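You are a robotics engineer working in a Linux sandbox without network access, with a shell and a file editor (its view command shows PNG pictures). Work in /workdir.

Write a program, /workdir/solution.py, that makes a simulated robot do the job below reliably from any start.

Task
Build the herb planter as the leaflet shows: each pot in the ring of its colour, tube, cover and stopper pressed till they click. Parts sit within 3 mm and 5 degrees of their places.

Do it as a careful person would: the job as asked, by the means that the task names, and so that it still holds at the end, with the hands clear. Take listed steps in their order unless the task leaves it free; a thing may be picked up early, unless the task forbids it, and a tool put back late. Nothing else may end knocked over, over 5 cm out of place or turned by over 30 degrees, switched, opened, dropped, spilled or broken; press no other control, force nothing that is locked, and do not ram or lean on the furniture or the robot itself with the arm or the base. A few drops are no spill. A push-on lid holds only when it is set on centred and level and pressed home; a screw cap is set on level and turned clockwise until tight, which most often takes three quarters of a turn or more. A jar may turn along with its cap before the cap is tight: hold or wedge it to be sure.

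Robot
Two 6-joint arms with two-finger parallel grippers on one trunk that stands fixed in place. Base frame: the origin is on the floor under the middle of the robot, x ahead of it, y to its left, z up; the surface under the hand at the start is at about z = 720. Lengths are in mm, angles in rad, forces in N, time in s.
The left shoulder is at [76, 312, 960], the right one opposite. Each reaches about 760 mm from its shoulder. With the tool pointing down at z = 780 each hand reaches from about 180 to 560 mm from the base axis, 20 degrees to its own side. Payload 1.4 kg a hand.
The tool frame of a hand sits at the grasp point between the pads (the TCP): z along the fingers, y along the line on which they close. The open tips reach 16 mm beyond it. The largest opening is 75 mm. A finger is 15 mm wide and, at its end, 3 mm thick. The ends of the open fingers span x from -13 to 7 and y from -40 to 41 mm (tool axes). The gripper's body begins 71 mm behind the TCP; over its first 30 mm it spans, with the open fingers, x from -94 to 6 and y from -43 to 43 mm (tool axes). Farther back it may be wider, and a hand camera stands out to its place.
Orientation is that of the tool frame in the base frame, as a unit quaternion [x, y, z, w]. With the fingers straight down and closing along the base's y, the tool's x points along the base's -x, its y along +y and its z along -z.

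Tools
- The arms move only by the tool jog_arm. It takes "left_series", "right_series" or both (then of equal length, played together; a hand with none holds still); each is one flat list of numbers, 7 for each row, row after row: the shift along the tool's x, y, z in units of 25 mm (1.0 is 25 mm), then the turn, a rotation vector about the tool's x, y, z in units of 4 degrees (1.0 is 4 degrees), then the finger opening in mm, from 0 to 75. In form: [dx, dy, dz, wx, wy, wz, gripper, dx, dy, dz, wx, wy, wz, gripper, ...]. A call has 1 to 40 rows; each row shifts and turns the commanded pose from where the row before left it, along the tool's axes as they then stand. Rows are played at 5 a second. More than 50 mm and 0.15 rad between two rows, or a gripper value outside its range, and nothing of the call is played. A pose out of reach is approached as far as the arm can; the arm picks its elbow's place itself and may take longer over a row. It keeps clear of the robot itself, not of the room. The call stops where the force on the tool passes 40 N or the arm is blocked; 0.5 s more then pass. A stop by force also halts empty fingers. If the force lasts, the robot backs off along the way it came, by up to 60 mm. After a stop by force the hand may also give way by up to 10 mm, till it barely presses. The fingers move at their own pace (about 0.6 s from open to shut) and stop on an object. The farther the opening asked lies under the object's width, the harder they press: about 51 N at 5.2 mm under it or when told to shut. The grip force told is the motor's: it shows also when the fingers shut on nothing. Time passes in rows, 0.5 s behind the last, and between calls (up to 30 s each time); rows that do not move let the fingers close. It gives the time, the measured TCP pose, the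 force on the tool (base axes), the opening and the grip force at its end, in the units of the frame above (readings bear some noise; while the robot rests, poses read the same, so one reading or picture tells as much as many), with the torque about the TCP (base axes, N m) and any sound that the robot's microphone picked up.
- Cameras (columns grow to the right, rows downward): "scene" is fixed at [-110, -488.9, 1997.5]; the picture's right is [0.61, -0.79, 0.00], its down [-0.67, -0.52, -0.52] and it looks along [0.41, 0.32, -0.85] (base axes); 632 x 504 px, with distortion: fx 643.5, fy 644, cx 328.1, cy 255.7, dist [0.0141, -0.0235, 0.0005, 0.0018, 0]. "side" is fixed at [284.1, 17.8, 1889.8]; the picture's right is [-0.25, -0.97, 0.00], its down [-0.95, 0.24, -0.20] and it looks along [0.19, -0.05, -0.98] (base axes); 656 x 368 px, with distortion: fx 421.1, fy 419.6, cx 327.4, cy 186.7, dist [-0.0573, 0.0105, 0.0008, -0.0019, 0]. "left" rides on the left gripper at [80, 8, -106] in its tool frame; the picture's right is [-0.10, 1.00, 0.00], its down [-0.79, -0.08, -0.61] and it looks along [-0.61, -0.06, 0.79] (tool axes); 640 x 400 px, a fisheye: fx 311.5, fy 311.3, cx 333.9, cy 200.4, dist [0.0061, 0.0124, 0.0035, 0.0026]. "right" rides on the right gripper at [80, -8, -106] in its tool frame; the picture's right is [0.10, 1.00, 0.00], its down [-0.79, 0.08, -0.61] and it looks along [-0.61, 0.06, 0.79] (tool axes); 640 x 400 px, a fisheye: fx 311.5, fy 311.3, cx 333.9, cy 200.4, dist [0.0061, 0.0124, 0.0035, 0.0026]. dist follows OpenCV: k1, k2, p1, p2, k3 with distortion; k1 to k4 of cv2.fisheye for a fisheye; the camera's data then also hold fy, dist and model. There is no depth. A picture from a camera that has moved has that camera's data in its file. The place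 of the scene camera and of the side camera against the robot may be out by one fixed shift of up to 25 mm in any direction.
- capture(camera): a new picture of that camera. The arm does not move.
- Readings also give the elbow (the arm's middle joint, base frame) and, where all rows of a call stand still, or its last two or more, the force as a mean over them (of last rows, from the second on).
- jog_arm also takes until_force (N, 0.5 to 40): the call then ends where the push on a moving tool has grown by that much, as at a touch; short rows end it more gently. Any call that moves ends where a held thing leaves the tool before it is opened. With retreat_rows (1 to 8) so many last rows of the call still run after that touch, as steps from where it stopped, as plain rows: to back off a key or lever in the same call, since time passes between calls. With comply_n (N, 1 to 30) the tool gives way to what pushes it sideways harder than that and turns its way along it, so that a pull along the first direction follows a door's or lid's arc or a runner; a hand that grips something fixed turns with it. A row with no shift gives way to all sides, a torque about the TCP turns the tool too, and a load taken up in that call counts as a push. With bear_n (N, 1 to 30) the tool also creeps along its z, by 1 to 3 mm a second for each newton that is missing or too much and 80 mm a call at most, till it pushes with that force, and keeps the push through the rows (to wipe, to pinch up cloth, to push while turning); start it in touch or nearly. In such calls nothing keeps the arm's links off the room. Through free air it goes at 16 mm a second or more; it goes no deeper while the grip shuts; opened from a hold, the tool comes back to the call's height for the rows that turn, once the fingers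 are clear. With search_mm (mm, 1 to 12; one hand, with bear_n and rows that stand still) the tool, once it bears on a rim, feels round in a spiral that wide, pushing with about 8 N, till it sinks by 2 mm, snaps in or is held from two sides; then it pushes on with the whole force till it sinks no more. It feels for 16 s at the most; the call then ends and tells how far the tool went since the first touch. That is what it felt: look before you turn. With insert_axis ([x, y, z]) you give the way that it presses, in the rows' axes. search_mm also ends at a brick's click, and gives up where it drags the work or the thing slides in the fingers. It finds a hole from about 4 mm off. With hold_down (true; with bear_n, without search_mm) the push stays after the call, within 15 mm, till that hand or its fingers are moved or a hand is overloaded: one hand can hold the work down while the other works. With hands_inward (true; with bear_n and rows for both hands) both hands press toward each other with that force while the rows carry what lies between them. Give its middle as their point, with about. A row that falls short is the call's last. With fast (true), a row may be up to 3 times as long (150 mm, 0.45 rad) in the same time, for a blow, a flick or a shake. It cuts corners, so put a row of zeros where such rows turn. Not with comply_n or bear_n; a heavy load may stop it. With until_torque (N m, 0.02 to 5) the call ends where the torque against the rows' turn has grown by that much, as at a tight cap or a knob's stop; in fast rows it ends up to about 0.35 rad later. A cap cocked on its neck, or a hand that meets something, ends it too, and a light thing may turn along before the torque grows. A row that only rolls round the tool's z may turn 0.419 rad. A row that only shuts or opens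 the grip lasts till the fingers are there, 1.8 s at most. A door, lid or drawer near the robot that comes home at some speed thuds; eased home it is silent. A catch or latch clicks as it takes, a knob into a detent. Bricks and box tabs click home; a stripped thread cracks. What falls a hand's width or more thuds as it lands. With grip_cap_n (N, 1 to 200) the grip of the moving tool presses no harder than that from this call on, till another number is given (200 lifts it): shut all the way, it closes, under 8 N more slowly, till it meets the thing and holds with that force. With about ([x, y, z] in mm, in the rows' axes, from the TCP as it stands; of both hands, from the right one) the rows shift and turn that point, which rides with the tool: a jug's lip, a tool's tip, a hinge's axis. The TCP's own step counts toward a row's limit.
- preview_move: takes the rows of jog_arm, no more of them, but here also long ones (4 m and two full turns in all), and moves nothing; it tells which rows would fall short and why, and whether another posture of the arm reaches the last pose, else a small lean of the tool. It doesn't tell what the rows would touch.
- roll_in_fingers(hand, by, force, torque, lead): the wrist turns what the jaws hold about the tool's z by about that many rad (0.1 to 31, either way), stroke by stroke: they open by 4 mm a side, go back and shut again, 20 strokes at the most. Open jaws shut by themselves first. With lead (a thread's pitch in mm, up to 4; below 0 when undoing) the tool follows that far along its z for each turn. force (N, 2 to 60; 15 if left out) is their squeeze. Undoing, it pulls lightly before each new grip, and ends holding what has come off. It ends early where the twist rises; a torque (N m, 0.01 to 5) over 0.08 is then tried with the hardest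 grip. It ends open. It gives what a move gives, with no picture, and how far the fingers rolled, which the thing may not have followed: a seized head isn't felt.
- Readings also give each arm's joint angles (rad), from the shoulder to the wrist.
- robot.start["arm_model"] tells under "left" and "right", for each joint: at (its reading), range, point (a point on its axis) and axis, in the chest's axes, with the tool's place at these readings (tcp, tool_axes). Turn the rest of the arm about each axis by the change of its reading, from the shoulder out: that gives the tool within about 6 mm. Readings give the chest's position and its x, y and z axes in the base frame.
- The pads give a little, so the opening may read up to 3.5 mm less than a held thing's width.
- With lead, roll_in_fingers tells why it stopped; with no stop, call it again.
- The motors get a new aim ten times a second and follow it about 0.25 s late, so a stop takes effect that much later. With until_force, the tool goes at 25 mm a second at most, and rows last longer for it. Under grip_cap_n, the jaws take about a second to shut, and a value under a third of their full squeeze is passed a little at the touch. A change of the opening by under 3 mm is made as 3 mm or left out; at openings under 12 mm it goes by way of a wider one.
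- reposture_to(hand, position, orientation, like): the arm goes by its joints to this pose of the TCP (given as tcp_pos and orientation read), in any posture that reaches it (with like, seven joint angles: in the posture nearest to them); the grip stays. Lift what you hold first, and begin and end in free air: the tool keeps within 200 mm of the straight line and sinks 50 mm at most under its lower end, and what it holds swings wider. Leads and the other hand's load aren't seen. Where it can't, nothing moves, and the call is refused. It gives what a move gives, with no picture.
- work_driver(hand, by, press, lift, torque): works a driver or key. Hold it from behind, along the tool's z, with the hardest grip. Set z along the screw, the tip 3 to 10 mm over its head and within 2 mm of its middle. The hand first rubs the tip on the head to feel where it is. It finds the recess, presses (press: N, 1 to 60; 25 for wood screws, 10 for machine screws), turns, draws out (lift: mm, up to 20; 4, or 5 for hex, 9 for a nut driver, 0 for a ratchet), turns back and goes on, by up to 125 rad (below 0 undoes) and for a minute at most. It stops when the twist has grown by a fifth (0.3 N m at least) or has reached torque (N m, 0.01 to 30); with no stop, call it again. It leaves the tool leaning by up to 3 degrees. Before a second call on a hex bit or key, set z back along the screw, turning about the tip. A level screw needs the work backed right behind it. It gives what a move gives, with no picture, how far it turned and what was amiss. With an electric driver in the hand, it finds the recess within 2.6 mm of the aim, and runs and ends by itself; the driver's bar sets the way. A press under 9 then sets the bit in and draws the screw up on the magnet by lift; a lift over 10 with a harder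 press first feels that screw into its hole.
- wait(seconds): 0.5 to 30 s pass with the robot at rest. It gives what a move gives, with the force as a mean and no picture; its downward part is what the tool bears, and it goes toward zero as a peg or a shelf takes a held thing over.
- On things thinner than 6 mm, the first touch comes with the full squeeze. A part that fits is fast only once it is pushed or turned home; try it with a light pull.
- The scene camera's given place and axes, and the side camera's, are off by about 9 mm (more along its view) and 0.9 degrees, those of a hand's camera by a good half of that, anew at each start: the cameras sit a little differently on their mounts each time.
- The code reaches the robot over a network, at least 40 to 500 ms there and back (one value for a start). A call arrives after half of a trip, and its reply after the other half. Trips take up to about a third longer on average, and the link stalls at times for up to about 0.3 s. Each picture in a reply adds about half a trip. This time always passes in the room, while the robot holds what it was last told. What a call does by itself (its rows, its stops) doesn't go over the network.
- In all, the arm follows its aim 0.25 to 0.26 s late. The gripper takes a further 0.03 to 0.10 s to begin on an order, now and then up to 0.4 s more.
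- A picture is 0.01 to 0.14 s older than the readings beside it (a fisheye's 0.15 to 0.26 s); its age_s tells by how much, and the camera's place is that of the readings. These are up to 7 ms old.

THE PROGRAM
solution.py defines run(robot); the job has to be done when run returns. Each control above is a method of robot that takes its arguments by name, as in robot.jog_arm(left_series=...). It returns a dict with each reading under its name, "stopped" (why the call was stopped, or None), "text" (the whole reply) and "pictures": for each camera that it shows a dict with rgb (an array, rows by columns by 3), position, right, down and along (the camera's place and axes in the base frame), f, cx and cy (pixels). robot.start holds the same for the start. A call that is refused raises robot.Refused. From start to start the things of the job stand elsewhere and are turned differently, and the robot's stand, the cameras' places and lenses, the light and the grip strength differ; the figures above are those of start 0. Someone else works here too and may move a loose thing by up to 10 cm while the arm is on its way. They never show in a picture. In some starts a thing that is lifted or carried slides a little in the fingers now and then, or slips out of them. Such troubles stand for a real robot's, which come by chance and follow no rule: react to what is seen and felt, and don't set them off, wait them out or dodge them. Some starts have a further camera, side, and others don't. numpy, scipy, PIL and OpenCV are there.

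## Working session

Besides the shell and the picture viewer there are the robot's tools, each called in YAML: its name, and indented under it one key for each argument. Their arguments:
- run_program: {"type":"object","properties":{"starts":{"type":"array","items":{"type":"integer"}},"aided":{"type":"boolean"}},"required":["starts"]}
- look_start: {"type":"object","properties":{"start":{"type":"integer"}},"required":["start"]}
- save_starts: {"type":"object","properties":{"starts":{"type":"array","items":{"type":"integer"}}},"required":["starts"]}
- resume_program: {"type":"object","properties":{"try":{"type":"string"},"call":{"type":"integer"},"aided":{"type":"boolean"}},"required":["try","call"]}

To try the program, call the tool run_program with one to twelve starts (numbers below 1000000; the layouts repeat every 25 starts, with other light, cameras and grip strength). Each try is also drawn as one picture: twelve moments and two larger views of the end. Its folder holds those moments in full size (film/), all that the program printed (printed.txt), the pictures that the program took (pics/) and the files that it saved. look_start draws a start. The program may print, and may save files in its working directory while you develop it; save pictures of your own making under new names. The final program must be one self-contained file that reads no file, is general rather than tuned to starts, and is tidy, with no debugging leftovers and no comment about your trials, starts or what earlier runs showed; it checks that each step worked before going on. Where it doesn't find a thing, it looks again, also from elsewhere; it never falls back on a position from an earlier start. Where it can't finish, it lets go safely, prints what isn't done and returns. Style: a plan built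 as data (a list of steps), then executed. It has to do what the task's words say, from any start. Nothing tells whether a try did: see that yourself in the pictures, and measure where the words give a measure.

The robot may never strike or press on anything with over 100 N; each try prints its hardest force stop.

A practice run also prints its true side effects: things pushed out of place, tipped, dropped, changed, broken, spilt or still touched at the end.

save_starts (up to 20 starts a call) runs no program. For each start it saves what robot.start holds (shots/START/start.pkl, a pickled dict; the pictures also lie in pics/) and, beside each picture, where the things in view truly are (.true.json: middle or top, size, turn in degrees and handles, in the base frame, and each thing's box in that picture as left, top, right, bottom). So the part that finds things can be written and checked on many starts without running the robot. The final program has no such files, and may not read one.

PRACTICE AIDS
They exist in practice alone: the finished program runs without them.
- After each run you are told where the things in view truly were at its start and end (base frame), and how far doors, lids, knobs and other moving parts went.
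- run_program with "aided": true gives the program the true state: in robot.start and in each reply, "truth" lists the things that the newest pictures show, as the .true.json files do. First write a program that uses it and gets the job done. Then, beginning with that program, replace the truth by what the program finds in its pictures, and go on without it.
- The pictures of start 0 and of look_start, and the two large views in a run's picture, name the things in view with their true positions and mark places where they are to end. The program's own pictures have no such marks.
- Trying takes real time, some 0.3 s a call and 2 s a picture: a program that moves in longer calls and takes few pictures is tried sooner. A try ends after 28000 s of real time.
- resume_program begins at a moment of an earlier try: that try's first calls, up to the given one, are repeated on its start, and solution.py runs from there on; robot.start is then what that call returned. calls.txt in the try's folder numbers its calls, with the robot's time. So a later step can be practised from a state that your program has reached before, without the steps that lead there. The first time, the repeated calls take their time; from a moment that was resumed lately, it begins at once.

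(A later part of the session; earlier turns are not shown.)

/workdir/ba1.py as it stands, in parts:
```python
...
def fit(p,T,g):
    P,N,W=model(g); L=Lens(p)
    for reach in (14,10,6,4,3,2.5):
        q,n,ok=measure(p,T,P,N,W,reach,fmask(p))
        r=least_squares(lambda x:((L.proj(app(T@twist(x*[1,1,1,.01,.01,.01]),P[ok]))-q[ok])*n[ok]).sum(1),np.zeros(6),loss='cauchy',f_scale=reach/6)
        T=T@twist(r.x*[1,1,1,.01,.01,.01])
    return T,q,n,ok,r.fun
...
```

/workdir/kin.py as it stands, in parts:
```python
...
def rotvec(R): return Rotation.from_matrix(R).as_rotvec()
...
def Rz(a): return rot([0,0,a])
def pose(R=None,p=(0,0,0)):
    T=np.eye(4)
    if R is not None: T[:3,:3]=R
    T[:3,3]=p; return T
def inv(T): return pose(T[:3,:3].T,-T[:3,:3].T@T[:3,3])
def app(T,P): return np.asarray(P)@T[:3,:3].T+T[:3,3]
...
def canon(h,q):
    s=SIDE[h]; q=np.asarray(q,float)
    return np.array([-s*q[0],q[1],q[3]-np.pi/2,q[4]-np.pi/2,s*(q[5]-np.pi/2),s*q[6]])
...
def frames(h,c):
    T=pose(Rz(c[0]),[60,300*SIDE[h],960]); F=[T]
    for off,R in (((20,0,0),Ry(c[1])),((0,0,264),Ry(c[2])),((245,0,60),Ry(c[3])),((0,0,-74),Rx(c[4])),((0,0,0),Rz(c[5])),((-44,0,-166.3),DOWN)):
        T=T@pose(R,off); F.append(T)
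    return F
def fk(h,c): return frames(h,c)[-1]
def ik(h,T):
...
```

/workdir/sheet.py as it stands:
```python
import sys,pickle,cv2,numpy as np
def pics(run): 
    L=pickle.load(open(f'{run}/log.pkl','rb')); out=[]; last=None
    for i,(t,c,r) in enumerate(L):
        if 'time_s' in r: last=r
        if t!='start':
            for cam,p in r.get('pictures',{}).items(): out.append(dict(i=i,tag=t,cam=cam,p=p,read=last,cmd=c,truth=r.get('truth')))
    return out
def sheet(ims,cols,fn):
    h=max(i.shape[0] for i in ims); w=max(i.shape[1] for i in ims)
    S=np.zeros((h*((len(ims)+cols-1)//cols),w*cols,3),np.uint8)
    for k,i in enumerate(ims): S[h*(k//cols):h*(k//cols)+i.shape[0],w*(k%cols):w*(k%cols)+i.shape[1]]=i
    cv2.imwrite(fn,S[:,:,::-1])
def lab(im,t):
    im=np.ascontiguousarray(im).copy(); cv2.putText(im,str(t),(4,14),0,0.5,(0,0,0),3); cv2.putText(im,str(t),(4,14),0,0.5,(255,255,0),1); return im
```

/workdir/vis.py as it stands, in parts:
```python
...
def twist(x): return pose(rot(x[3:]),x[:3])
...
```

View /workdir/v/a.png

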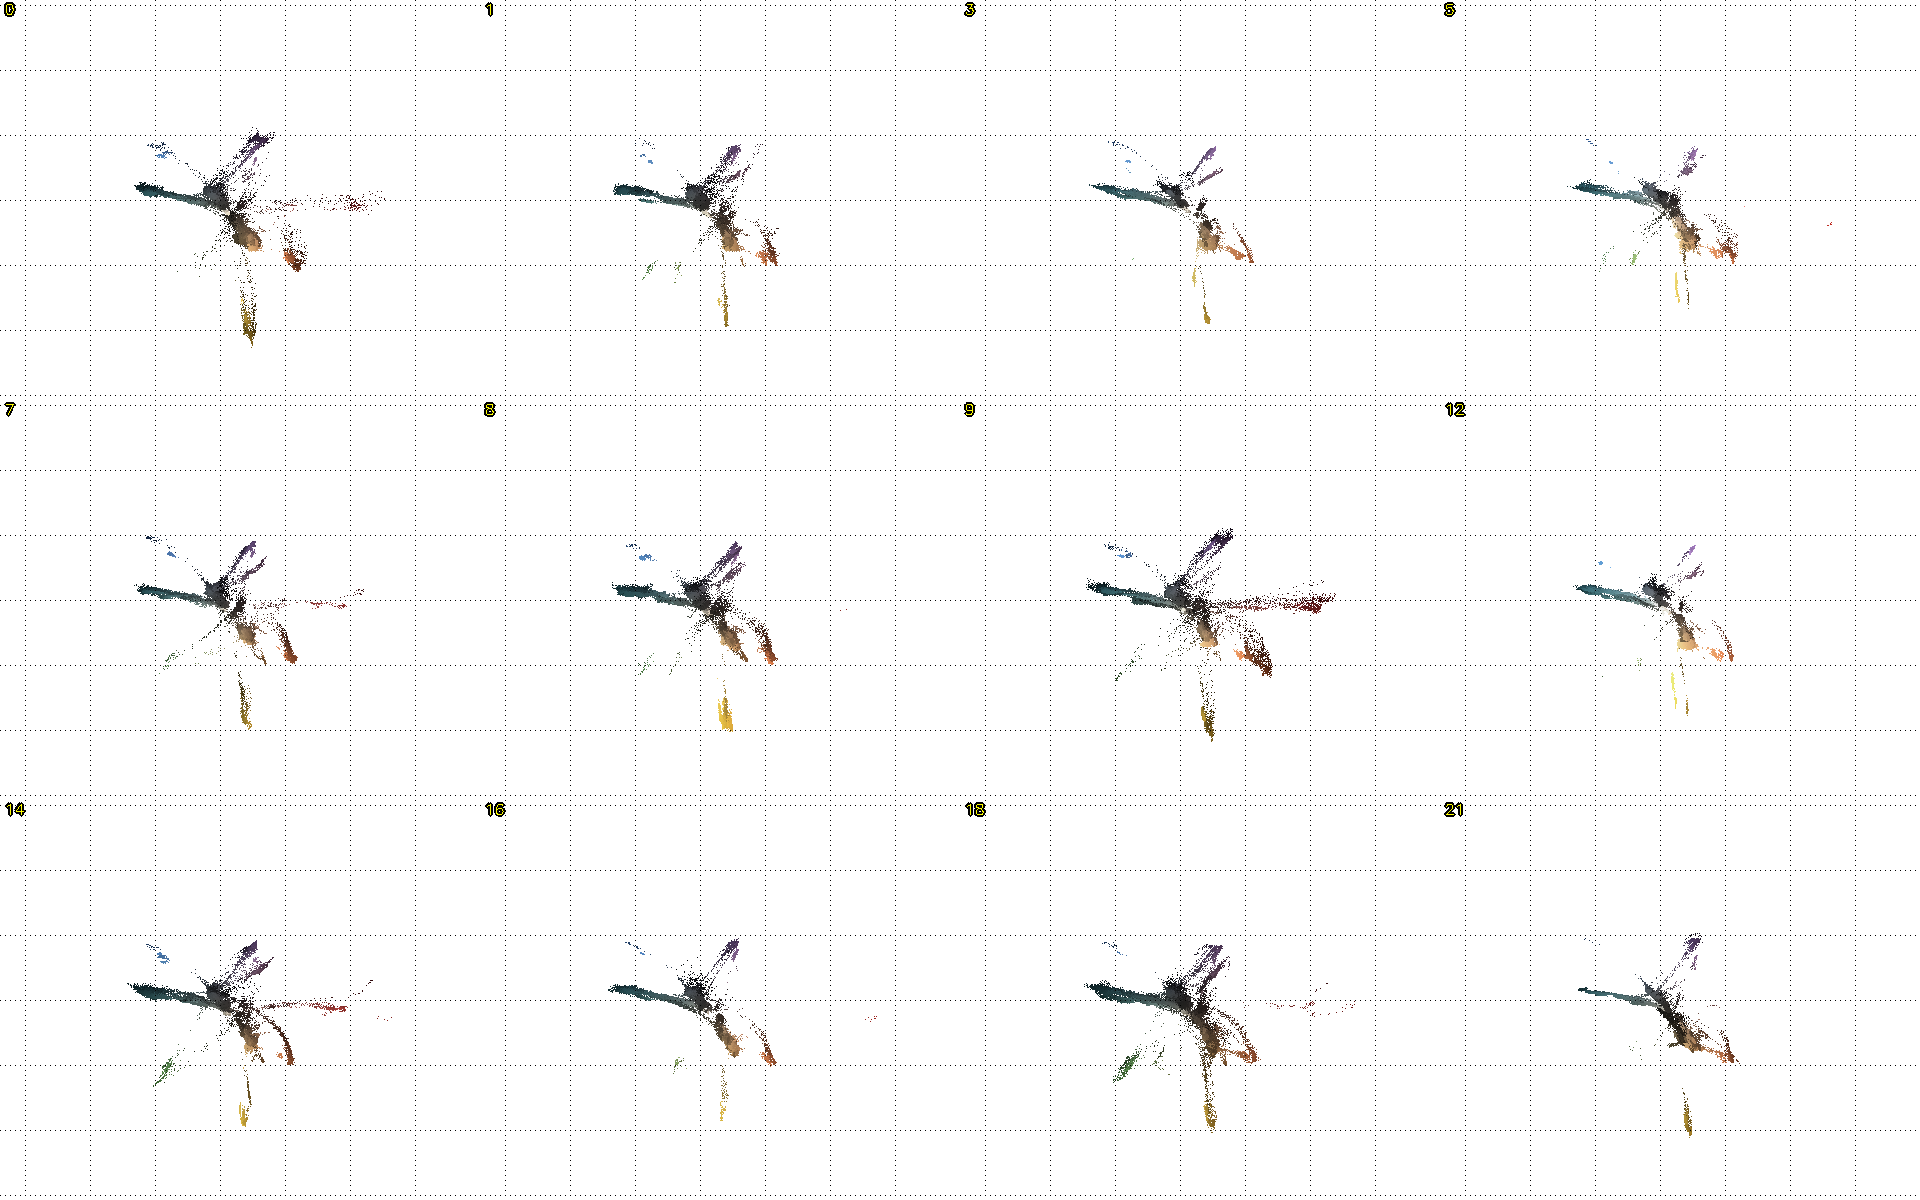

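```bash
cd /workdir; cat > ba4.py <<'E'
from ba1 import *
from dev import tcp
import itertools
g=np.array([-48,19,86,-16,31,23.5,-100,22,13.3,-100,-28,10.3])
M0={'right':pose(np.array([[0.099,-0.7866,-0.6095],[0.9951,0.0788,0.06],[0.0008,-0.6125,0.7905]]),[79.5,-7.7,-106.3])}
U,_,V=np.linalg.svd(M0['right'][:3,:3]); M0['right'][:3,:3]=U@V
def gravity(h,c):
    F=frames(h,c); ax=[F[i][:3,k] for i,k in enumerate((2,1,1,1,0,2))]
    ms=[(1,app(F[1],[0,0,132]),1.4),(2,app(F[2],[122,0,50]),1.0),(3,app(F[3],[30,0,-50]),.45),(4,F[4][:3,3],.4),(5,app(F[5],[0,0,-80]),.6)]
    return np.array([sum(m*9.81e-3*np.cross(p-F[j][:3,3],[0,0,-1])@ax[j] for k,p,m in ms if k>=j) for j in range(6)])
out={}
for run in ('009_start22','009_start12'):
    Ps=[x for x in pics('runs/'+run) if x['tag']=='cal']; t=[t for t in Ps[0]['truth'] if t['name']=='planter deck'][0]
    D=pose(Rz(np.radians(t['yaw'])),t['centre'][:2]+[742]); h='right'; data=[]
    for x in Ps:
        p=x['p']; c=canon(h,x['read'][h+'_joint angles']); best=None
        for dx,dy in itertools.product((-14,0,14),repeat=2):
            T,q,n,ok,f=fit(p,inv(fk(h,c)@M0[h])@D@pose(p=[dx,dy,0]),g); s=(abs(f)<.4).sum()
            if best is None or s>best[0]: best=(s,T)
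        if best[0]>150: data.append((c,inv(best[1]),gravity(h,c),ik(h,x['cmd'][h])))
    out[run]=(D,data); print(len(data))
pickle.dump((out,M0),open('cal.pkl','wb'))
E
time python3 ba4.py; cat > ba5.py <<'E'
from vis import *
import pickle
from scipy.optimize import least_squares
out,M0=pickle.load(open('cal.pkl','rb')); h='right'
for run,(D,data) in out.items():
  for use in ((0,0,0),(1,0,0),(1,1,0),(1,1,1)):
    def cor(x,c,g,cm): return c+.01*(x[:6]+use[0]*x[15:21]*g+use[1]*x[21:27]*np.tanh(g/.1)+use[2]*x[27:33]*np.sign(cm-c))
    def res(x):
        o=[]
        for c,C,g,cm in data:
            E=inv(D@pose(Rz(x[13]*.01),[x[12],x[14],0])@C)@fk(h,cor(x,c,g,cm))@twist(x[6:12]*[1,1,1,.01,.01,.01])@M0[h]
            o+=[E[:3,3],rotvec(E[:3,:3])*250]
        return np.r_[np.concatenate(o),x[:12]*.1,x[12:15],x[15:]*.1]
    r=least_squares(res,np.zeros(33),loss='soft_l1'); x=r.x; e=r.fun[:6*len(data)].reshape(-1,6)
    print(run,use,'rms',e.std(0),'off',x[:6]*.573,'mount',x[6:9],x[9:12]*.573); print('    flex',x[15:21]*.573,'play',x[21:27]*.573,'dir',x[27:]*.573)
E
python3 ba5.py
```

```text
26
26
009_start22 (0, 0, 0) rms [1.05 1.09 0.88 0.98 1.32 0.84] off [ 0.61 -0.44  1.57 -2.87 -1.29 -1.09] mount [-1.41  1.23 -1.03] [0.14 0.12 0.77]
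    flex [0. 0. 0. 0. 0. 0.] play [0. 0. 0. 0. 0. 0.] dir [0. 0. 0. 0. 0. 0.]
009_start22 (1, 0, 0) rms [1.09 1.1  0.84 0.84 1.14 0.81] off [ 0.61 -0.48  2.2  -2.96 -1.3  -1.11] mount [-1.31  1.29 -0.96] [0.11 0.15 0.77]
    flex [-0.    0.01 -0.14  0.8  -1.19  0.  ] play [0. 0. 0. 0. 0. 0.] dir [0. 0. 0. 0. 0. 0.]
009_start22 (1, 1, 0) rms [1.09 1.09 0.83 0.85 1.15 0.81] off [ 0.61 -0.26  1.18 -3.03 -1.31 -1.11] mount [-1.3   1.33 -1.02] [0.1  0.15 0.76]
    flex [ 0.    0.01 -0.16  0.27 -1.52 -0.  ] play [ 0.   -0.26  1.18  0.18  0.06  0.  ] dir [0. 0. 0. 0. 0. 0.]
009_start22 (1, 1, 1) rms [1.13 0.98 0.74 0.84 1.   0.59] off [ 0.59 -0.12  0.65 -3.04 -1.29 -1.12] mount [-1.25  1.28 -1.78] [0.15 0.15 0.78]
    flex [ 0.    0.01  0.02  0.7  -1.36  0.  ] play [-0.   -0.12  0.65 -0.01 -0.03  0.  ] dir [-0.14 -0.01  0.06 -0.02 -0.09 -0.01]
009_start12 (0, 0, 0) rms [0.95 1.46 0.84 0.93 1.18 0.85] off [ 0.84  0.12  0.72  0.9  -0.89 -0.19] mount [-7.15  2.64  8.22] [-0.33 -0.59 -0.44]
    flex [0. 0. 0. 0. 0. 0.] play [0. 0. 0. 0. 0. 0.] dir [0. 0. 0. 0. 0. 0.]
009_start12 (1, 0, 0) rms [0.94 1.42 0.82 0.84 0.96 0.83] off [ 0.83  0.22 -0.06  0.97 -0.91 -0.21] mount [-7.02  2.82  8.94] [-0.36 -0.57 -0.46]
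    flex [ 0.   -0.01  0.12  0.81  0.33  0.  ] play [0. 0. 0. 0. 0. 0.] dir [0. 0. 0. 0. 0. 0.]
009_start12 (1, 1, 0) rms [0.91 1.41 0.81 0.8  0.97 0.82] off [ 0.83  0.08 -0.02  0.89 -0.91 -0.21] mount [-7.03  2.88  8.91] [-0.38 -0.57 -0.47]
    flex [ 0.   -0.01  0.12 -0.19 -1.09 -0.  ] play [ 0.    0.08 -0.02  0.32  0.26  0.  ] dir [0. 0. 0. 0. 0. 0.]
009_start12 (1, 1, 1) rms [0.96 1.27 0.71 0.8  0.82 0.47] off [ 0.75  0.14 -0.2   0.76 -0.9  -0.2 ] mount [-6.97  2.99  7.96] [-0.35 -0.56 -0.51]
    flex [ 0.    0.01  0.18  0.01 -1.15 -0.  ] play [-0.    0.14 -0.2   0.24  0.2  -0.  ] dir [-0.19 -0.07 -0.01 -0.02 -0.09 -0.  ]
real	0m21.266s
user	0m21.293s
sys	0m0.116s
```

```bash
cd /workdir && ls && cat kin.py dev.py vis.py
```

```text
__pycache__
ba1.py
ba2.py
ba3.py
ba4.py
ba5.py
cal.pkl
col.py
dev.py
gv.py
k0.py
k1.py
kin.py
pics
prof.py
runs
sheet.py
shots
solution.py
start0
tab.py
v
vis.py
import numpy as np, cv2
from scipy.spatial.transform import Rotation
np.set_printoptions(precision=2,suppress=True,linewidth=200)
def rot(v): return cv2.Rodrigues(np.asarray(v,float).reshape(3))[0]
def rotvec(R): return Rotation.from_matrix(R).as_rotvec()
def Rx(a): return rot([a,0,0])
def Ry(a): return rot([0,a,0])
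def Rz(a): return rot([0,0,a])
def pose(R=None,p=(0,0,0)):
    T=np.eye(4)
    if R is not None: T[:3,:3]=R
    T[:3,3]=p; return T
def inv(T): return pose(T[:3,:3].T,-T[:3,:3].T@T[:3,3])
def app(T,P): return np.asarray(P)@T[:3,:3].T+T[:3,3]
def unit(v): v=np.asarray(v,float); return v/np.linalg.norm(v,axis=-1,keepdims=True)
DOWN=np.diag([-1.,1,-1])
SIDE={'left':1,'right':-1}
LO=np.array([-2.58,-1.535,0.035-np.pi/2,-1.535-np.pi/2,-1.535,-2.059])
HI=np.array([2.58,2.059,3.054-np.pi/2,1.535-np.pi/2,1.535,2.059])
# canonical joints: yaw(+z), shoulder(+y), elbow(+y, 0 at right angle), wrist pitch(+y), wrist yaw(+x), roll(+z)
def canon(h,q):
    s=SIDE[h]; q=np.asarray(q,float)
    return np.array([-s*q[0],q[1],q[3]-np.pi/2,q[4]-np.pi/2,s*(q[5]-np.pi/2),s*q[6]])
def uncanon(h,c):
    s=SIDE[h]
    return [-s*c[0],c[1],0.,c[2]+np.pi/2,c[3]+np.pi/2,s*c[4]+np.pi/2,s*c[5]]
def frames(h,c):
    T=pose(Rz(c[0]),[60,300*SIDE[h],960]); F=[T]
    for off,R in (((20,0,0),Ry(c[1])),((0,0,264),Ry(c[2])),((245,0,60),Ry(c[3])),((0,0,-74),Rx(c[4])),((0,0,0),Rz(c[5])),((-44,0,-166.3),DOWN)):
        T=T@pose(R,off); F.append(T)
    return F
def fk(h,c): return frames(h,c)[-1]
def ik(h,T):
    R=T[:3,:3]; W=T[:3,3]-166.3*R[:,2]-44*R[:,0]-[60,300*SIDE[h],960]
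    a=np.arctan2(W[1],W[0]); Q=Rz(-a)@R@DOWN
    yaw=np.arcsin(np.clip(-Q[1,2],-1,1)); pitch=np.arctan2(Q[0,2],Q[2,2]); roll=np.arctan2(Q[1,0],Q[1,1])
    r=np.hypot(W[0],W[1])-20+74*np.sin(pitch); z=W[2]+74*np.cos(pitch)
    L1,L2=264,np.hypot(245,60); D=np.hypot(r,z)
    if D>L1+L2-1 or D<30: return None
    sh=np.arctan2(r,z)-np.arccos((L1*L1+D*D-L2*L2)/(2*L1*D))
    el=np.pi-np.arccos((L1*L1+L2*L2-D*D)/(2*L1*L2))-np.arctan2(245,60)
    return np.array([a,sh,el,pitch-sh-el,yaw,roll])
def margin(c): return -9 if c is None else min((c-LO).min(),(HI-c).min())
import pickle
from kin import *
def tcp(r,h): return pose(Rotation.from_quat(r[h+'_orientation']).as_matrix(),r[h+'_tcp_pos'])
def tool(p,az,tilt): return pose(Rz(np.radians(az))@Ry(-np.radians(tilt))@DOWN,p)
def rows_between(A,B,g,step=40,turn=0.13):
    d=B[:3,3]-A[:3,3]; w=rotvec(A[:3,:3].T@B[:3,:3])
    n=int(max(1,np.ceil(np.linalg.norm(d)/step),np.ceil(np.linalg.norm(w)/turn)))
    out=[]
    for i in range(n):
        R=A[:3,:3]@rot(w*i/n)
        out+=list(R.T@d/n/25)+list(np.degrees(w)/n/4)+[g]
    return [float(v) for v in out]
class Bot:
    def __init__(s,robot):
        s.r=robot; s.last=robot.start; s.cmd={h:tcp(s.last,h) for h in SIDE}; s.g={h:75 for h in SIDE}; s.log=[('start',None,robot.start)]
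    def rec(s,tag,r):
        s.last=r; s.log.append((tag,{h:s.cmd[h].copy() for h in SIDE},r)); return r
    def go(s,h,T,tag='go',still=0,step=40,**k):
        rows=rows_between(s.cmd[h],T,s.g[h],step)+[0,0,0,0,0,0,s.g[h]]*still
        r=s.r.jog_arm(**{h+'_series':rows},**k); s.cmd[h]=T.copy(); s.rec(tag,r)
        M=tcp(r,h)
        print(tag,h,'t',r['time_s'],'err',M[:3,3]-T[:3,3],np.degrees(rotvec(M[:3,:3]@T[:3,:3].T)),'F',r[h+'_force'],'w',r[h+'_gripper_width'],r['stopped'],list(r.get('pictures',{})),'m%.2f'%margin(ik(h,T)))
        return r
    def cap(s,c,tag='cap'): return s.rec(tag,s.r.capture(camera=c))
    def save(s): pickle.dump(s.log,open('log.pkl','wb'))
def rows_of(Ts,g):
    out=[]
    for A,B in zip(Ts[:-1],Ts[1:]):
        D=inv(A)@B
        out+=list(D[:3,3]/25)+list(np.degrees(rotvec(D[:3,:3]))/4)+[g]
    return [float(v) for v in out]
def jpath(h,A,B,step=40,turn=0.13):
    a,b=ik(h,A),ik(h,B)
    for n in range(1,80):
        Ts=[fk(h,a+(b-a)*i/n) for i in range(n+1)]
        if all(np.linalg.norm(p[:3,3]-q[:3,3])<step and np.linalg.norm(rotvec(p[:3,:3].T@q[:3,:3]))<turn for p,q in zip(Ts[:-1],Ts[1:])): return Ts
def _go(s,h,T,tag='go',still=0,step=40,lin=False,quiet=False,**k):
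    rows=(rows_between(s.cmd[h],T,s.g[h],step) if lin else rows_of(jpath(h,s.cmd[h],T,step),s.g[h]))+[0,0,0,0,0,0,s.g[h]]*still
    for i in range(0,len(rows),280):
        r=s.r.jog_arm(**{h+'_series':rows[i:i+280]},**k)
    s.cmd[h]=T.copy(); s.rec(tag,r)
    M=tcp(r,h)
    x=[l for l in r['text'].split('\n') if not l.startswith(('left_','right_','chest','time','right joints','left joints','taken'))]
    if x or not quiet: print(tag,h,'t',r['time_s'],'err',M[:3,3]-T[:3,3],np.degrees(rotvec(M[:3,:3]@T[:3,:3].T)),'F',r[h+'_force'],'w',r[h+'_gripper_width'],r['stopped'],x)
    return r
Bot.go=_go
from kin import *
class Lens:
    def __init__(s,p):
        s.f=np.array([p['f'],p.get('fy',p['f'])]); s.c=np.array([p['cx'],p['cy']]); s.k=np.array(p.get('dist',[0]*5),float); s.fish=p.get('model')=='fisheye'
    def proj(s,P):
        P=np.asarray(P,float); k=s.k
        if s.fish:
            r=np.hypot(P[...,0],P[...,1])+1e-9; t=np.arctan2(r,P[...,2]); t2=t*t
            return P[...,:2]*(t*(1+t2*(k[0]+t2*(k[1]+t2*(k[2]+t2*k[3]))))/r)[...,None]*s.f+s.c
        x,y=P[...,0]/P[...,2],P[...,1]/P[...,2]; r2=x*x+y*y; g=1+r2*(k[0]+r2*(k[1]+r2*k[4]))
        return np.stack([x*g+2*k[2]*x*y+k[3]*(r2+2*x*x),y*g+k[2]*(r2+2*y*y)+2*k[3]*x*y],-1)*s.f+s.c
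    def ray(s,uv):
        m=(np.asarray(uv,float)-s.c)/s.f; k=s.k
        d=np.hypot(m[...,0],m[...,1])+1e-9; t=d.copy()
        for _ in range(8):
            t2=t*t; t=d/(1+t2*(k[0]+t2*(k[1]+t2*(k[2]+t2*k[3]))))
        return np.concatenate([m*(np.sin(t)/d)[...,None],np.cos(t)[...,None]],-1)
def campose(p):
    U,_,V=np.linalg.svd(np.stack([p['right'],p['down'],p['along']],1)); return pose(U@V,p['position'])
def onplane(p,T,uv,z):
    d=Lens(p).ray(uv)@T[:3,:3].T; return T[:3,3]+d*((z-T[2,3])/d[...,2])[...,None]
def rectify(p,T,z,x0,x1,y0,y1,k=3):
    X,Y=np.meshgrid(np.arange(x0,x1,1/k),np.arange(y1,y0,-1/k))
    uv=Lens(p).proj(app(inv(T),np.stack([X,Y,0*X+z],-1))).astype(np.float32)
    return cv2.remap(p['rgb'],uv[...,0],uv[...,1],cv2.INTER_CUBIC)
def grid(im,x0,y1,k,step=10):
    im=im.copy()
    for i in range(0,im.shape[1],step*k):
        im[::4,i]=(0,255,0) if (x0+i//k)%50==0 else (255,255,255)
        if (x0+i//k)%50==0: cv2.putText(im,str(x0+i//k),(i+2,12),0,0.4,(255,0,0),1)
    for j in range(0,im.shape[0],step*k):
        im[j,::4]=(0,255,0) if (y1-j//k)%50==0 else (255,255,255)
        if (y1-j//k)%50==0: cv2.putText(im,str(y1-j//k),(2,j-2),0,0.4,(255,0,0),1)
    return im
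def circle(c,r,n,z=0):
    a=np.arange(n)*2*np.pi/n; u=np.stack([np.cos(a),np.sin(a),0*a],1)
    return np.array([c[0],c[1],z])+r*u,u
def line(a,b,n,out):
    t=(np.arange(n)[:,None]+.5)/n
    return np.array(a,float)*(1-t)+np.array(b,float)*t,np.tile(np.array(out,float),(n,1))
def edge_search(img,uv,n,want,reach):
    t=np.arange(-reach-1,reach+1.01,.5); tang=n[:,::-1]*[1,-1]
    prof=0
    for o in (-1,0,1):
        q=(uv[:,None]+t[None,:,None]*n[:,None]+o*tang[:,None]).astype(np.float32)
        prof=prof+cv2.remap(img,q[...,0],q[...,1],cv2.INTER_LINEAR,borderMode=cv2.BORDER_REPLICATE)/3
    g=(prof[:,4:]-prof[:,:-4])/(prof.mean((1,2))[:,None,None]+10)
    s=np.einsum('nkc,nc->nk',g,want); t=t[2:-2]
    k=np.clip((s*np.exp(-.5*(t/reach)**2)).argmax(1),1,len(t)-2); i=np.arange(len(k))
    for _ in range(2): k=np.clip(k+(s[i,k+1]>s[i,k])*1-(s[i,k-1]>s[i,k])*1,1,len(t)-2)
    a,b,c=s[i,k-1],s[i,k],s[i,k+1]
    return t[k]+.5*np.clip(.5*(a-c)/np.minimum(a-2*b+c,-1e-9),-1,1),b
def twist(x): return pose(rot(x[3:]),x[:3])
def measure(p,T,P,N,want,reach,mask=None,smin=0.06):
    L=Lens(p); Pc=app(T,P); uv=L.proj(Pc)
    tg=np.cross(N,[0,0,1.]); tu=unit(L.proj(app(T,P+.3*tg))-uv); n=tu[:,::-1]*[1,-1]
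    n*=np.sign(((L.proj(app(T,P+.3*N))-uv)*n).sum(1))[:,None]
    H,W=p['rgb'].shape[:2]
    ok=(uv[:,0]>4)&(uv[:,0]<W-5)&(uv[:,1]>4)&(uv[:,1]<H-5)&(Pc[:,2]>0)
    if mask is not None: ok&=~mask[np.clip(uv[:,1].astype(int),0,H-1),np.clip(uv[:,0].astype(int),0,W-1)]
    d,s=edge_search(p['rgb'].astype(np.float32),uv,n,want,reach)
    return uv+d[:,None]*n,n,ok&(s>smin)
```

```bash
cd /workdir && cat tab.py && python tab.py | head -80; ls start0/pics v | head -100; cat shots/0/pics/000_scene.true.json | head -60
```

```text
import json,pickle,glob,numpy as np
from PIL import Image
names={}
for s in range(25):
    d=pickle.load(open(f'shots/{s}/start.pkl','rb'))
    T={}
    for f in glob.glob(f'shots/{s}/pics/*.true.json'):
        for t in json.load(open(f))['things']: T[t['name']]=t
    print('== ',s,list(d['pictures']),d['left_tcp_pos'],d['right_tcp_pos'],np.round(d['pictures']['scene']['position']), d['pictures']['scene']['rgb'].shape, d['pictures']['scene']['f'])
    for n,t in T.items():
        print('   ',n,[int(v) for v in t.get('centre',[])],[int(v) for v in t.get('size',[])],t.get('yaw'),t.get('tilt'),t.get('foot_top_z'))
==  0 ['scene', 'right', 'left', 'side'] [310.5, 537.8, 952.7] [305.7, -129.9, 1002.9] [-110. -489. 1998.] (504, 632, 3) 643.5
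    teal planter [594, -75, 755] [250, 116, 70] -95.0 0 [720.0, 790.0]
    planter deck [403, -327, 751] [250, 116, 43] -91.0 0 [730.0, 773.0]
    basil pot [580, 196, 778] [54, 54, 95] 60.0 0 [730.0, 825.0]
    purple basil pot [450, 159, 777] [54, 54, 93] -12.0 0 [730.0, 823.0]
    oregano pot [486, 312, 776] [54, 54, 92] -16.0 0 [730.0, 822.0]
    level float [591, -370, 779] [17, 17, 98] -90.0 0 [730.0, 828.0]
    gauge tube [498, -276, 745] [32, 30, 86] -33.0 88 [728.0, 761.0]
    gauge cover [543, -402, 747] [34, 34, 49] 162.0 90 [730.0, 764.0]
    filler stopper [342, 112, 741] [27, 27, 23] 136.0 0 [730.0, 753.0]
    red towel [549, 502, 742] [] None None None
    planter parts board [511, -359, 734] [270, 320, 28] -90.0 0 [720.0, 748.0]
    herb pot board [488, 240, 725] [270, 320, 10] -88.0 0 [720.0, 730.0]
==  1 ['scene', 'right', 'left', 'side'] [316.4, 238.6, 1021.5] [266.5, -55.4, 999.3] [  91. -964. 1605.] (504, 632, 3) 694.3
    teal planter [565, 50, 755] [250, 116, 70] -90.0 0 [720.0, 790.0]
    planter deck [371, -239, 751] [250, 116, 43] -88.0 0 [730.0, 773.0]
    basil pot [564, 235, 778] [54, 54, 95] 58.0 0 [730.0, 825.0]
    purple basil pot [444, 236, 777] [54, 54, 93] -131.0 0 [730.0, 823.0]
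    oregano pot [319, 229, 776] [54, 54, 92] 70.0 0 [730.0, 822.0]
    level float [532, -242, 779] [17, 17, 98] -88.0 0 [730.0, 828.0]
    gauge tube [467, -208, 745] [32, 30, 86] 160.0 88 [728.0, 761.0]
    gauge cover [493, -340, 747] [34, 34, 49] -100.0 90 [730.0, 764.0]
    filler stopper [566, 305, 741] [27, 27, 23] -83.0 0 [730.0, 753.0]
    herb pot board [457, 341, 725] [270, 320, 10] -92.0 0 [720.0, 730.0]
    planter parts board [451, -236, 734] [270, 320, 28] -88.0 0 [720.0, 748.0]
==  2 ['scene', 'right', 'left', 'side'] [320.0, 234.8, 1019.4] [260.0, -80.5, 990.0] [ 174. 1422. 1773.] (504, 632, 3) 694.3
    teal planter [544, -7, 755] [250, 116, 70] -90.0 0 [720.0, 790.0]
    planter deck [372, -290, 751] [250, 116, 43] -90.0 0 [730.0, 773.0]
    basil pot [536, 255, 778] [54, 54, 95] 154.0 0 [730.0, 825.0]
    purple basil pot [307, 180, 777] [54, 54, 93] -100.0 0 [730.0, 823.0]
    oregano pot [353, 371, 776] [54, 54, 92] -174.0 0 [730.0, 822.0]
    level float [532, -299, 779] [17, 17, 98] -90.0 0 [730.0, 828.0]
    gauge tube [530, -368, 745] [32, 30, 86] 119.0 88 [728.0, 761.0]
    gauge cover [480, -250, 747] [34, 34, 49] -107.0 90 [730.0, 764.0]
    filler stopper [619, 156, 733] [27, 27, 23] -28.0 65 [714.0, 752.0]
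    herb pot board [439, 286, 725] [270, 320, 10] -91.0 0 [720.0, 730.0]
    planter parts board [452, -290, 734] [270, 320, 28] -90.0 0 [720.0, 748.0]
==  3 ['scene', 'right', 'left', 'side'] [335.1, 211.2, 952.5] [280.3, -435.4, 951.2] [ 683.  467. 1595.] (504, 632, 3) 503.9
    teal planter [565, 0, 755] [250, 116, 70] -90.0 0 [720.0, 790.0]
    planter deck [349, -377, 751] [250, 116, 43] -128.0 0 [730.0, 773.0]
    basil pot [528, 302, 778] [54, 54, 95] 72.0 0 [730.0, 825.0]
    purple basil pot [394, 230, 777] [54, 54, 93] -99.0 0 [730.0, 823.0]
    oregano pot [624, 295, 776] [54, 54, 92] 91.0 0 [730.0, 822.0]
    level float [515, -314, 779] [17, 17, 98] -96.0 0 [730.0, 828.0]
    gauge tube [535, -365, 745] [32, 30, 86] -107.0 88 [728.0, 761.0]
    gauge cover [416, -175, 747] [34, 34, 49] -13.0 90 [730.0, 764.0]
    filler stopper [571, 194, 741] [27, 27, 23] -81.0 0 [730.0, 753.0]
    herb pot board [470, 282, 725] [270, 320, 10] -88.0 0 [720.0, 730.0]
    planter parts board [436, -295, 734] [270, 320, 28] -96.0 0 [720.0, 748.0]
    red towel [499, 552, 742] [] None None None
==  4 ['scene', 'right', 'left', 'side'] [305.2, 134.6, 1000.8] [309.2, -120.9, 953.3] [ 665. -791. 1463.] (504, 632, 3) 558.0
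    teal planter [551, -60, 755] [250, 116, 70] -99.0 0 [720.0, 790.0]
    planter deck [444, -403, 751] [250, 116, 43] -80.0 0 [730.0, 773.0]
    basil pot [553, 150, 778] [54, 54, 95] -88.0 0 [730.0, 825.0]
    purple basil pot [380, 187, 777] [54, 54, 93] 116.0 0 [730.0, 823.0]
    oregano pot [639, 231, 776] [54, 54, 92] 167.0 0 [730.0, 822.0]
    level float [575, -389, 779] [17, 17, 98] -90.0 0 [730.0, 828.0]
    gauge tube [559, -312, 745] [32, 30, 86] 155.0 88 [728.0, 761.0]
    gauge cover [562, -250, 747] [34, 34, 49] -162.0 90 [730.0, 764.0]
    filler stopper [558, 333, 741] [27, 27, 23] 131.0 0 [730.0, 753.0]
    herb pot board [508, 236, 725] [270, 320, 10] -91.0 0 [720.0, 730.0]
    planter parts board [495, -379, 734] [270, 320, 28] -90.0 0 [720.0, 748.0]
==  5 ['scene', 'right', 'left', 'side'] [376.4, 297.6, 953.3] [285.4, -427.9, 950.6] [ 172. -652. 1561.] (504, 632, 3) 559.1
    teal planter [546, -6, 755] [250, 116, 70] -84.0 0 [720.0, 790.0]
    planter deck [368, -274, 751] [250, 116, 43] -93.0 0 [730.0, 773.0]
    basil pot [568, 169, 778] [54, 54, 95] 94.0 0 [730.0, 825.0]
    purple basil pot [309, 219, 777] [54, 54, 93] 119.0 0 [730.0, 823.0]
    oregano pot [347, 360, 776] [54, 54, 92] -122.0 0 [730.0, 822.0]
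    level float [516, -329, 779] [17, 17, 98] -89.0 0 [730.0, 828.0]
    gauge tube [616, -408, 740] [32, 30, 86] -87.0 98 [715.0, 764.0]
    gauge cover [509, -402, 747] [34, 34, 49] -55.0 90 [724.0, 769.0]
    filler stopper [539, 369, 741] [27, 27, 23] -150.0 0 [730.0, 753.0]
    herb pot board [455, 290, 725] [270, 320, 10] -90.0 0 [720.0, 730.0]
    planter parts board [436, -321, 734] [270, 320, 28] -89.0 0 [720.0, 748.0]
    red towel [499, 552, 742] [] None None None
==  6 ['scene', 'right', 'left', 'side'] [324.7, 71.7, 955.6] [354.6, -293.4, 952.8] [ -39. -857. 1357.] (504, 632, 3) 526.9
    teal planter [519, -196, 755] [250, 116, 70] -92.0 0 [720.0, 790.0]
    planter deck [365, -496, 751] [250, 116, 43] -96.0 0 [730.0, 773.0]
    basil pot [310, 119, 778] [54, 54, 95] 42.0 0 [730.0, 825.0]
    purple basil pot [558, 240, 777] [54, 54, 93] 117.0 0 [730.0, 823.0]
start0/pics:
000_left.json
000_left.png
000_right.json
000_right.png
000_scene.json
000_scene.png
000_side.json
000_side.png

v:
a.jpg
a.png
b.jpg
c.jpg
scenes0.jpg
scenes1.jpg
scenes2.jpg
{"time_s": 0.0, "things": [{"name": "teal planter", "centre": [594.0, -75.0, 755.0], "size": [250.0, 116.0, 70.0], "yaw": -95.0, "tilt": 0, "foot_top_z": [720.0, 790.0], "box": [341, 187, 427, 290]}, {"name": "planter deck", "centre": [403.0, -327.0, 751.0], "size": [250.0, 116.0, 43.0], "yaw": -91.0, "tilt": 0, "foot_top_z": [730.0, 773.0], "box": [348, 308, 479, 419]}, {"name": "basil pot", "centre": [580.0, 196.0, 778.0], "size": [54.0, 54.0, 95.0], "yaw": 60.0, "tilt": 0, "foot_top_z": [730.0, 825.0], "box": [262, 160, 285, 196]}, {"name": "purple basil pot", "centre": [450.0, 159.0, 777.0], "size": [54.0, 54.0, 93.0], "yaw": -12.0, "tilt": 0, "foot_top_z": [730.0, 823.0], "box": [238, 202, 262, 239]}, {"name":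 "oregano pot", "centre": [486.0, 312.0, 776.0], "size": [54.0, 54.0, 92.0], "yaw": -16.0, "tilt": 0, "foot_top_z": [730.0, 822.0], "box": [199, 165, 223, 197]}, {"name": "level float", "centre": [591.0, -370.0, 779.0], "size": [17.0, 17.0, 98.0], "yaw": -90.0, "tilt": 0, "foot_top_z": [730.0, 828.0], "box": [472, 287, 487, 312]}, {"name": "gauge tube", "centre": [498.0, -276.0, 745.0], "size": [32.0, 30.0, 86.0], "yaw": -33.0, "tilt": 88, "foot_top_z": [728.0, 761.0], "box": [405, 296, 431, 334]}, {"name": "gauge cover", "centre": [543.0, -402.0, 747.0], "size": [34.0, 34.0, 49.0], "yaw": 162.0, "tilt": 90, "foot_top_z": [730.0, 764.0], "box": [465, 320, 492, 344]}, {"name": "filler stopper", "centre": [342.0, 112.0, 741.0], "size": [27.0, 27.0, 23.0], "yaw": 136.0, "tilt": 0, "foot_top_z": [730.0, 753.0], "box": [229, 264, 242, 277]}, {"name": "red towel", "centre": [549.0, 502.0, 742.0], "corners": [[592.0, 391.0, 734.0], [650.0, 538.0, 728.0], [435.0, 603.0, 726.0], [506.0, 397.0, 746.0]], "top_z": 780.0, "own_corners": [[506.0, 397.0, 746.0], [638.0, 437.0, 723.0], [559.0, 464.0, 780.0], [450.0, 609.0, 723.0]], "lies_open": 0.19, "box": [118, 107, 220, 167]}, {"name": "planter parts board", "centre": [511.0, -359.0, 734.0], "size": [270.0, 320.0, 28.0], "yaw": -90.0, "tilt": 0, "foot_top_z": [720.0, 748.0], "box": [358, 253, 543, 432]}, {"name": "herb pot board", "centre": [488.0, 240.0, 725.0], "size": [270.0, 320.0, 10.0], "yaw": -88.0, "tilt": 0, "foot_top_z": [720.0, 730.0], "box": [152, 142, 296, 281]}]}Traceback (most recent call last):
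  File "/workdir/tab.py", line 11, in <module>
    print('   ',n,[int(v) for v in t.get('centre',[])],[int(v) for v in t.get('size',[])],t.get('yaw'),t.get('tilt'),t.get('foot_top_z'))
    ~~~~~^^^^^^^^^^^^^^^^^^^^^^^^^^^^^^^^^^^^^^^^^^^^^^^^^^^^^^^^^^^^^^^^^^^^^^^^^^^^^^^^^^^^^^^^^^^^^^^^^^^^^^^^^^^^^^^^^^^^^^^^^^^^^^^^
BrokenPipeError: [Errno 32] Broken pipe
```

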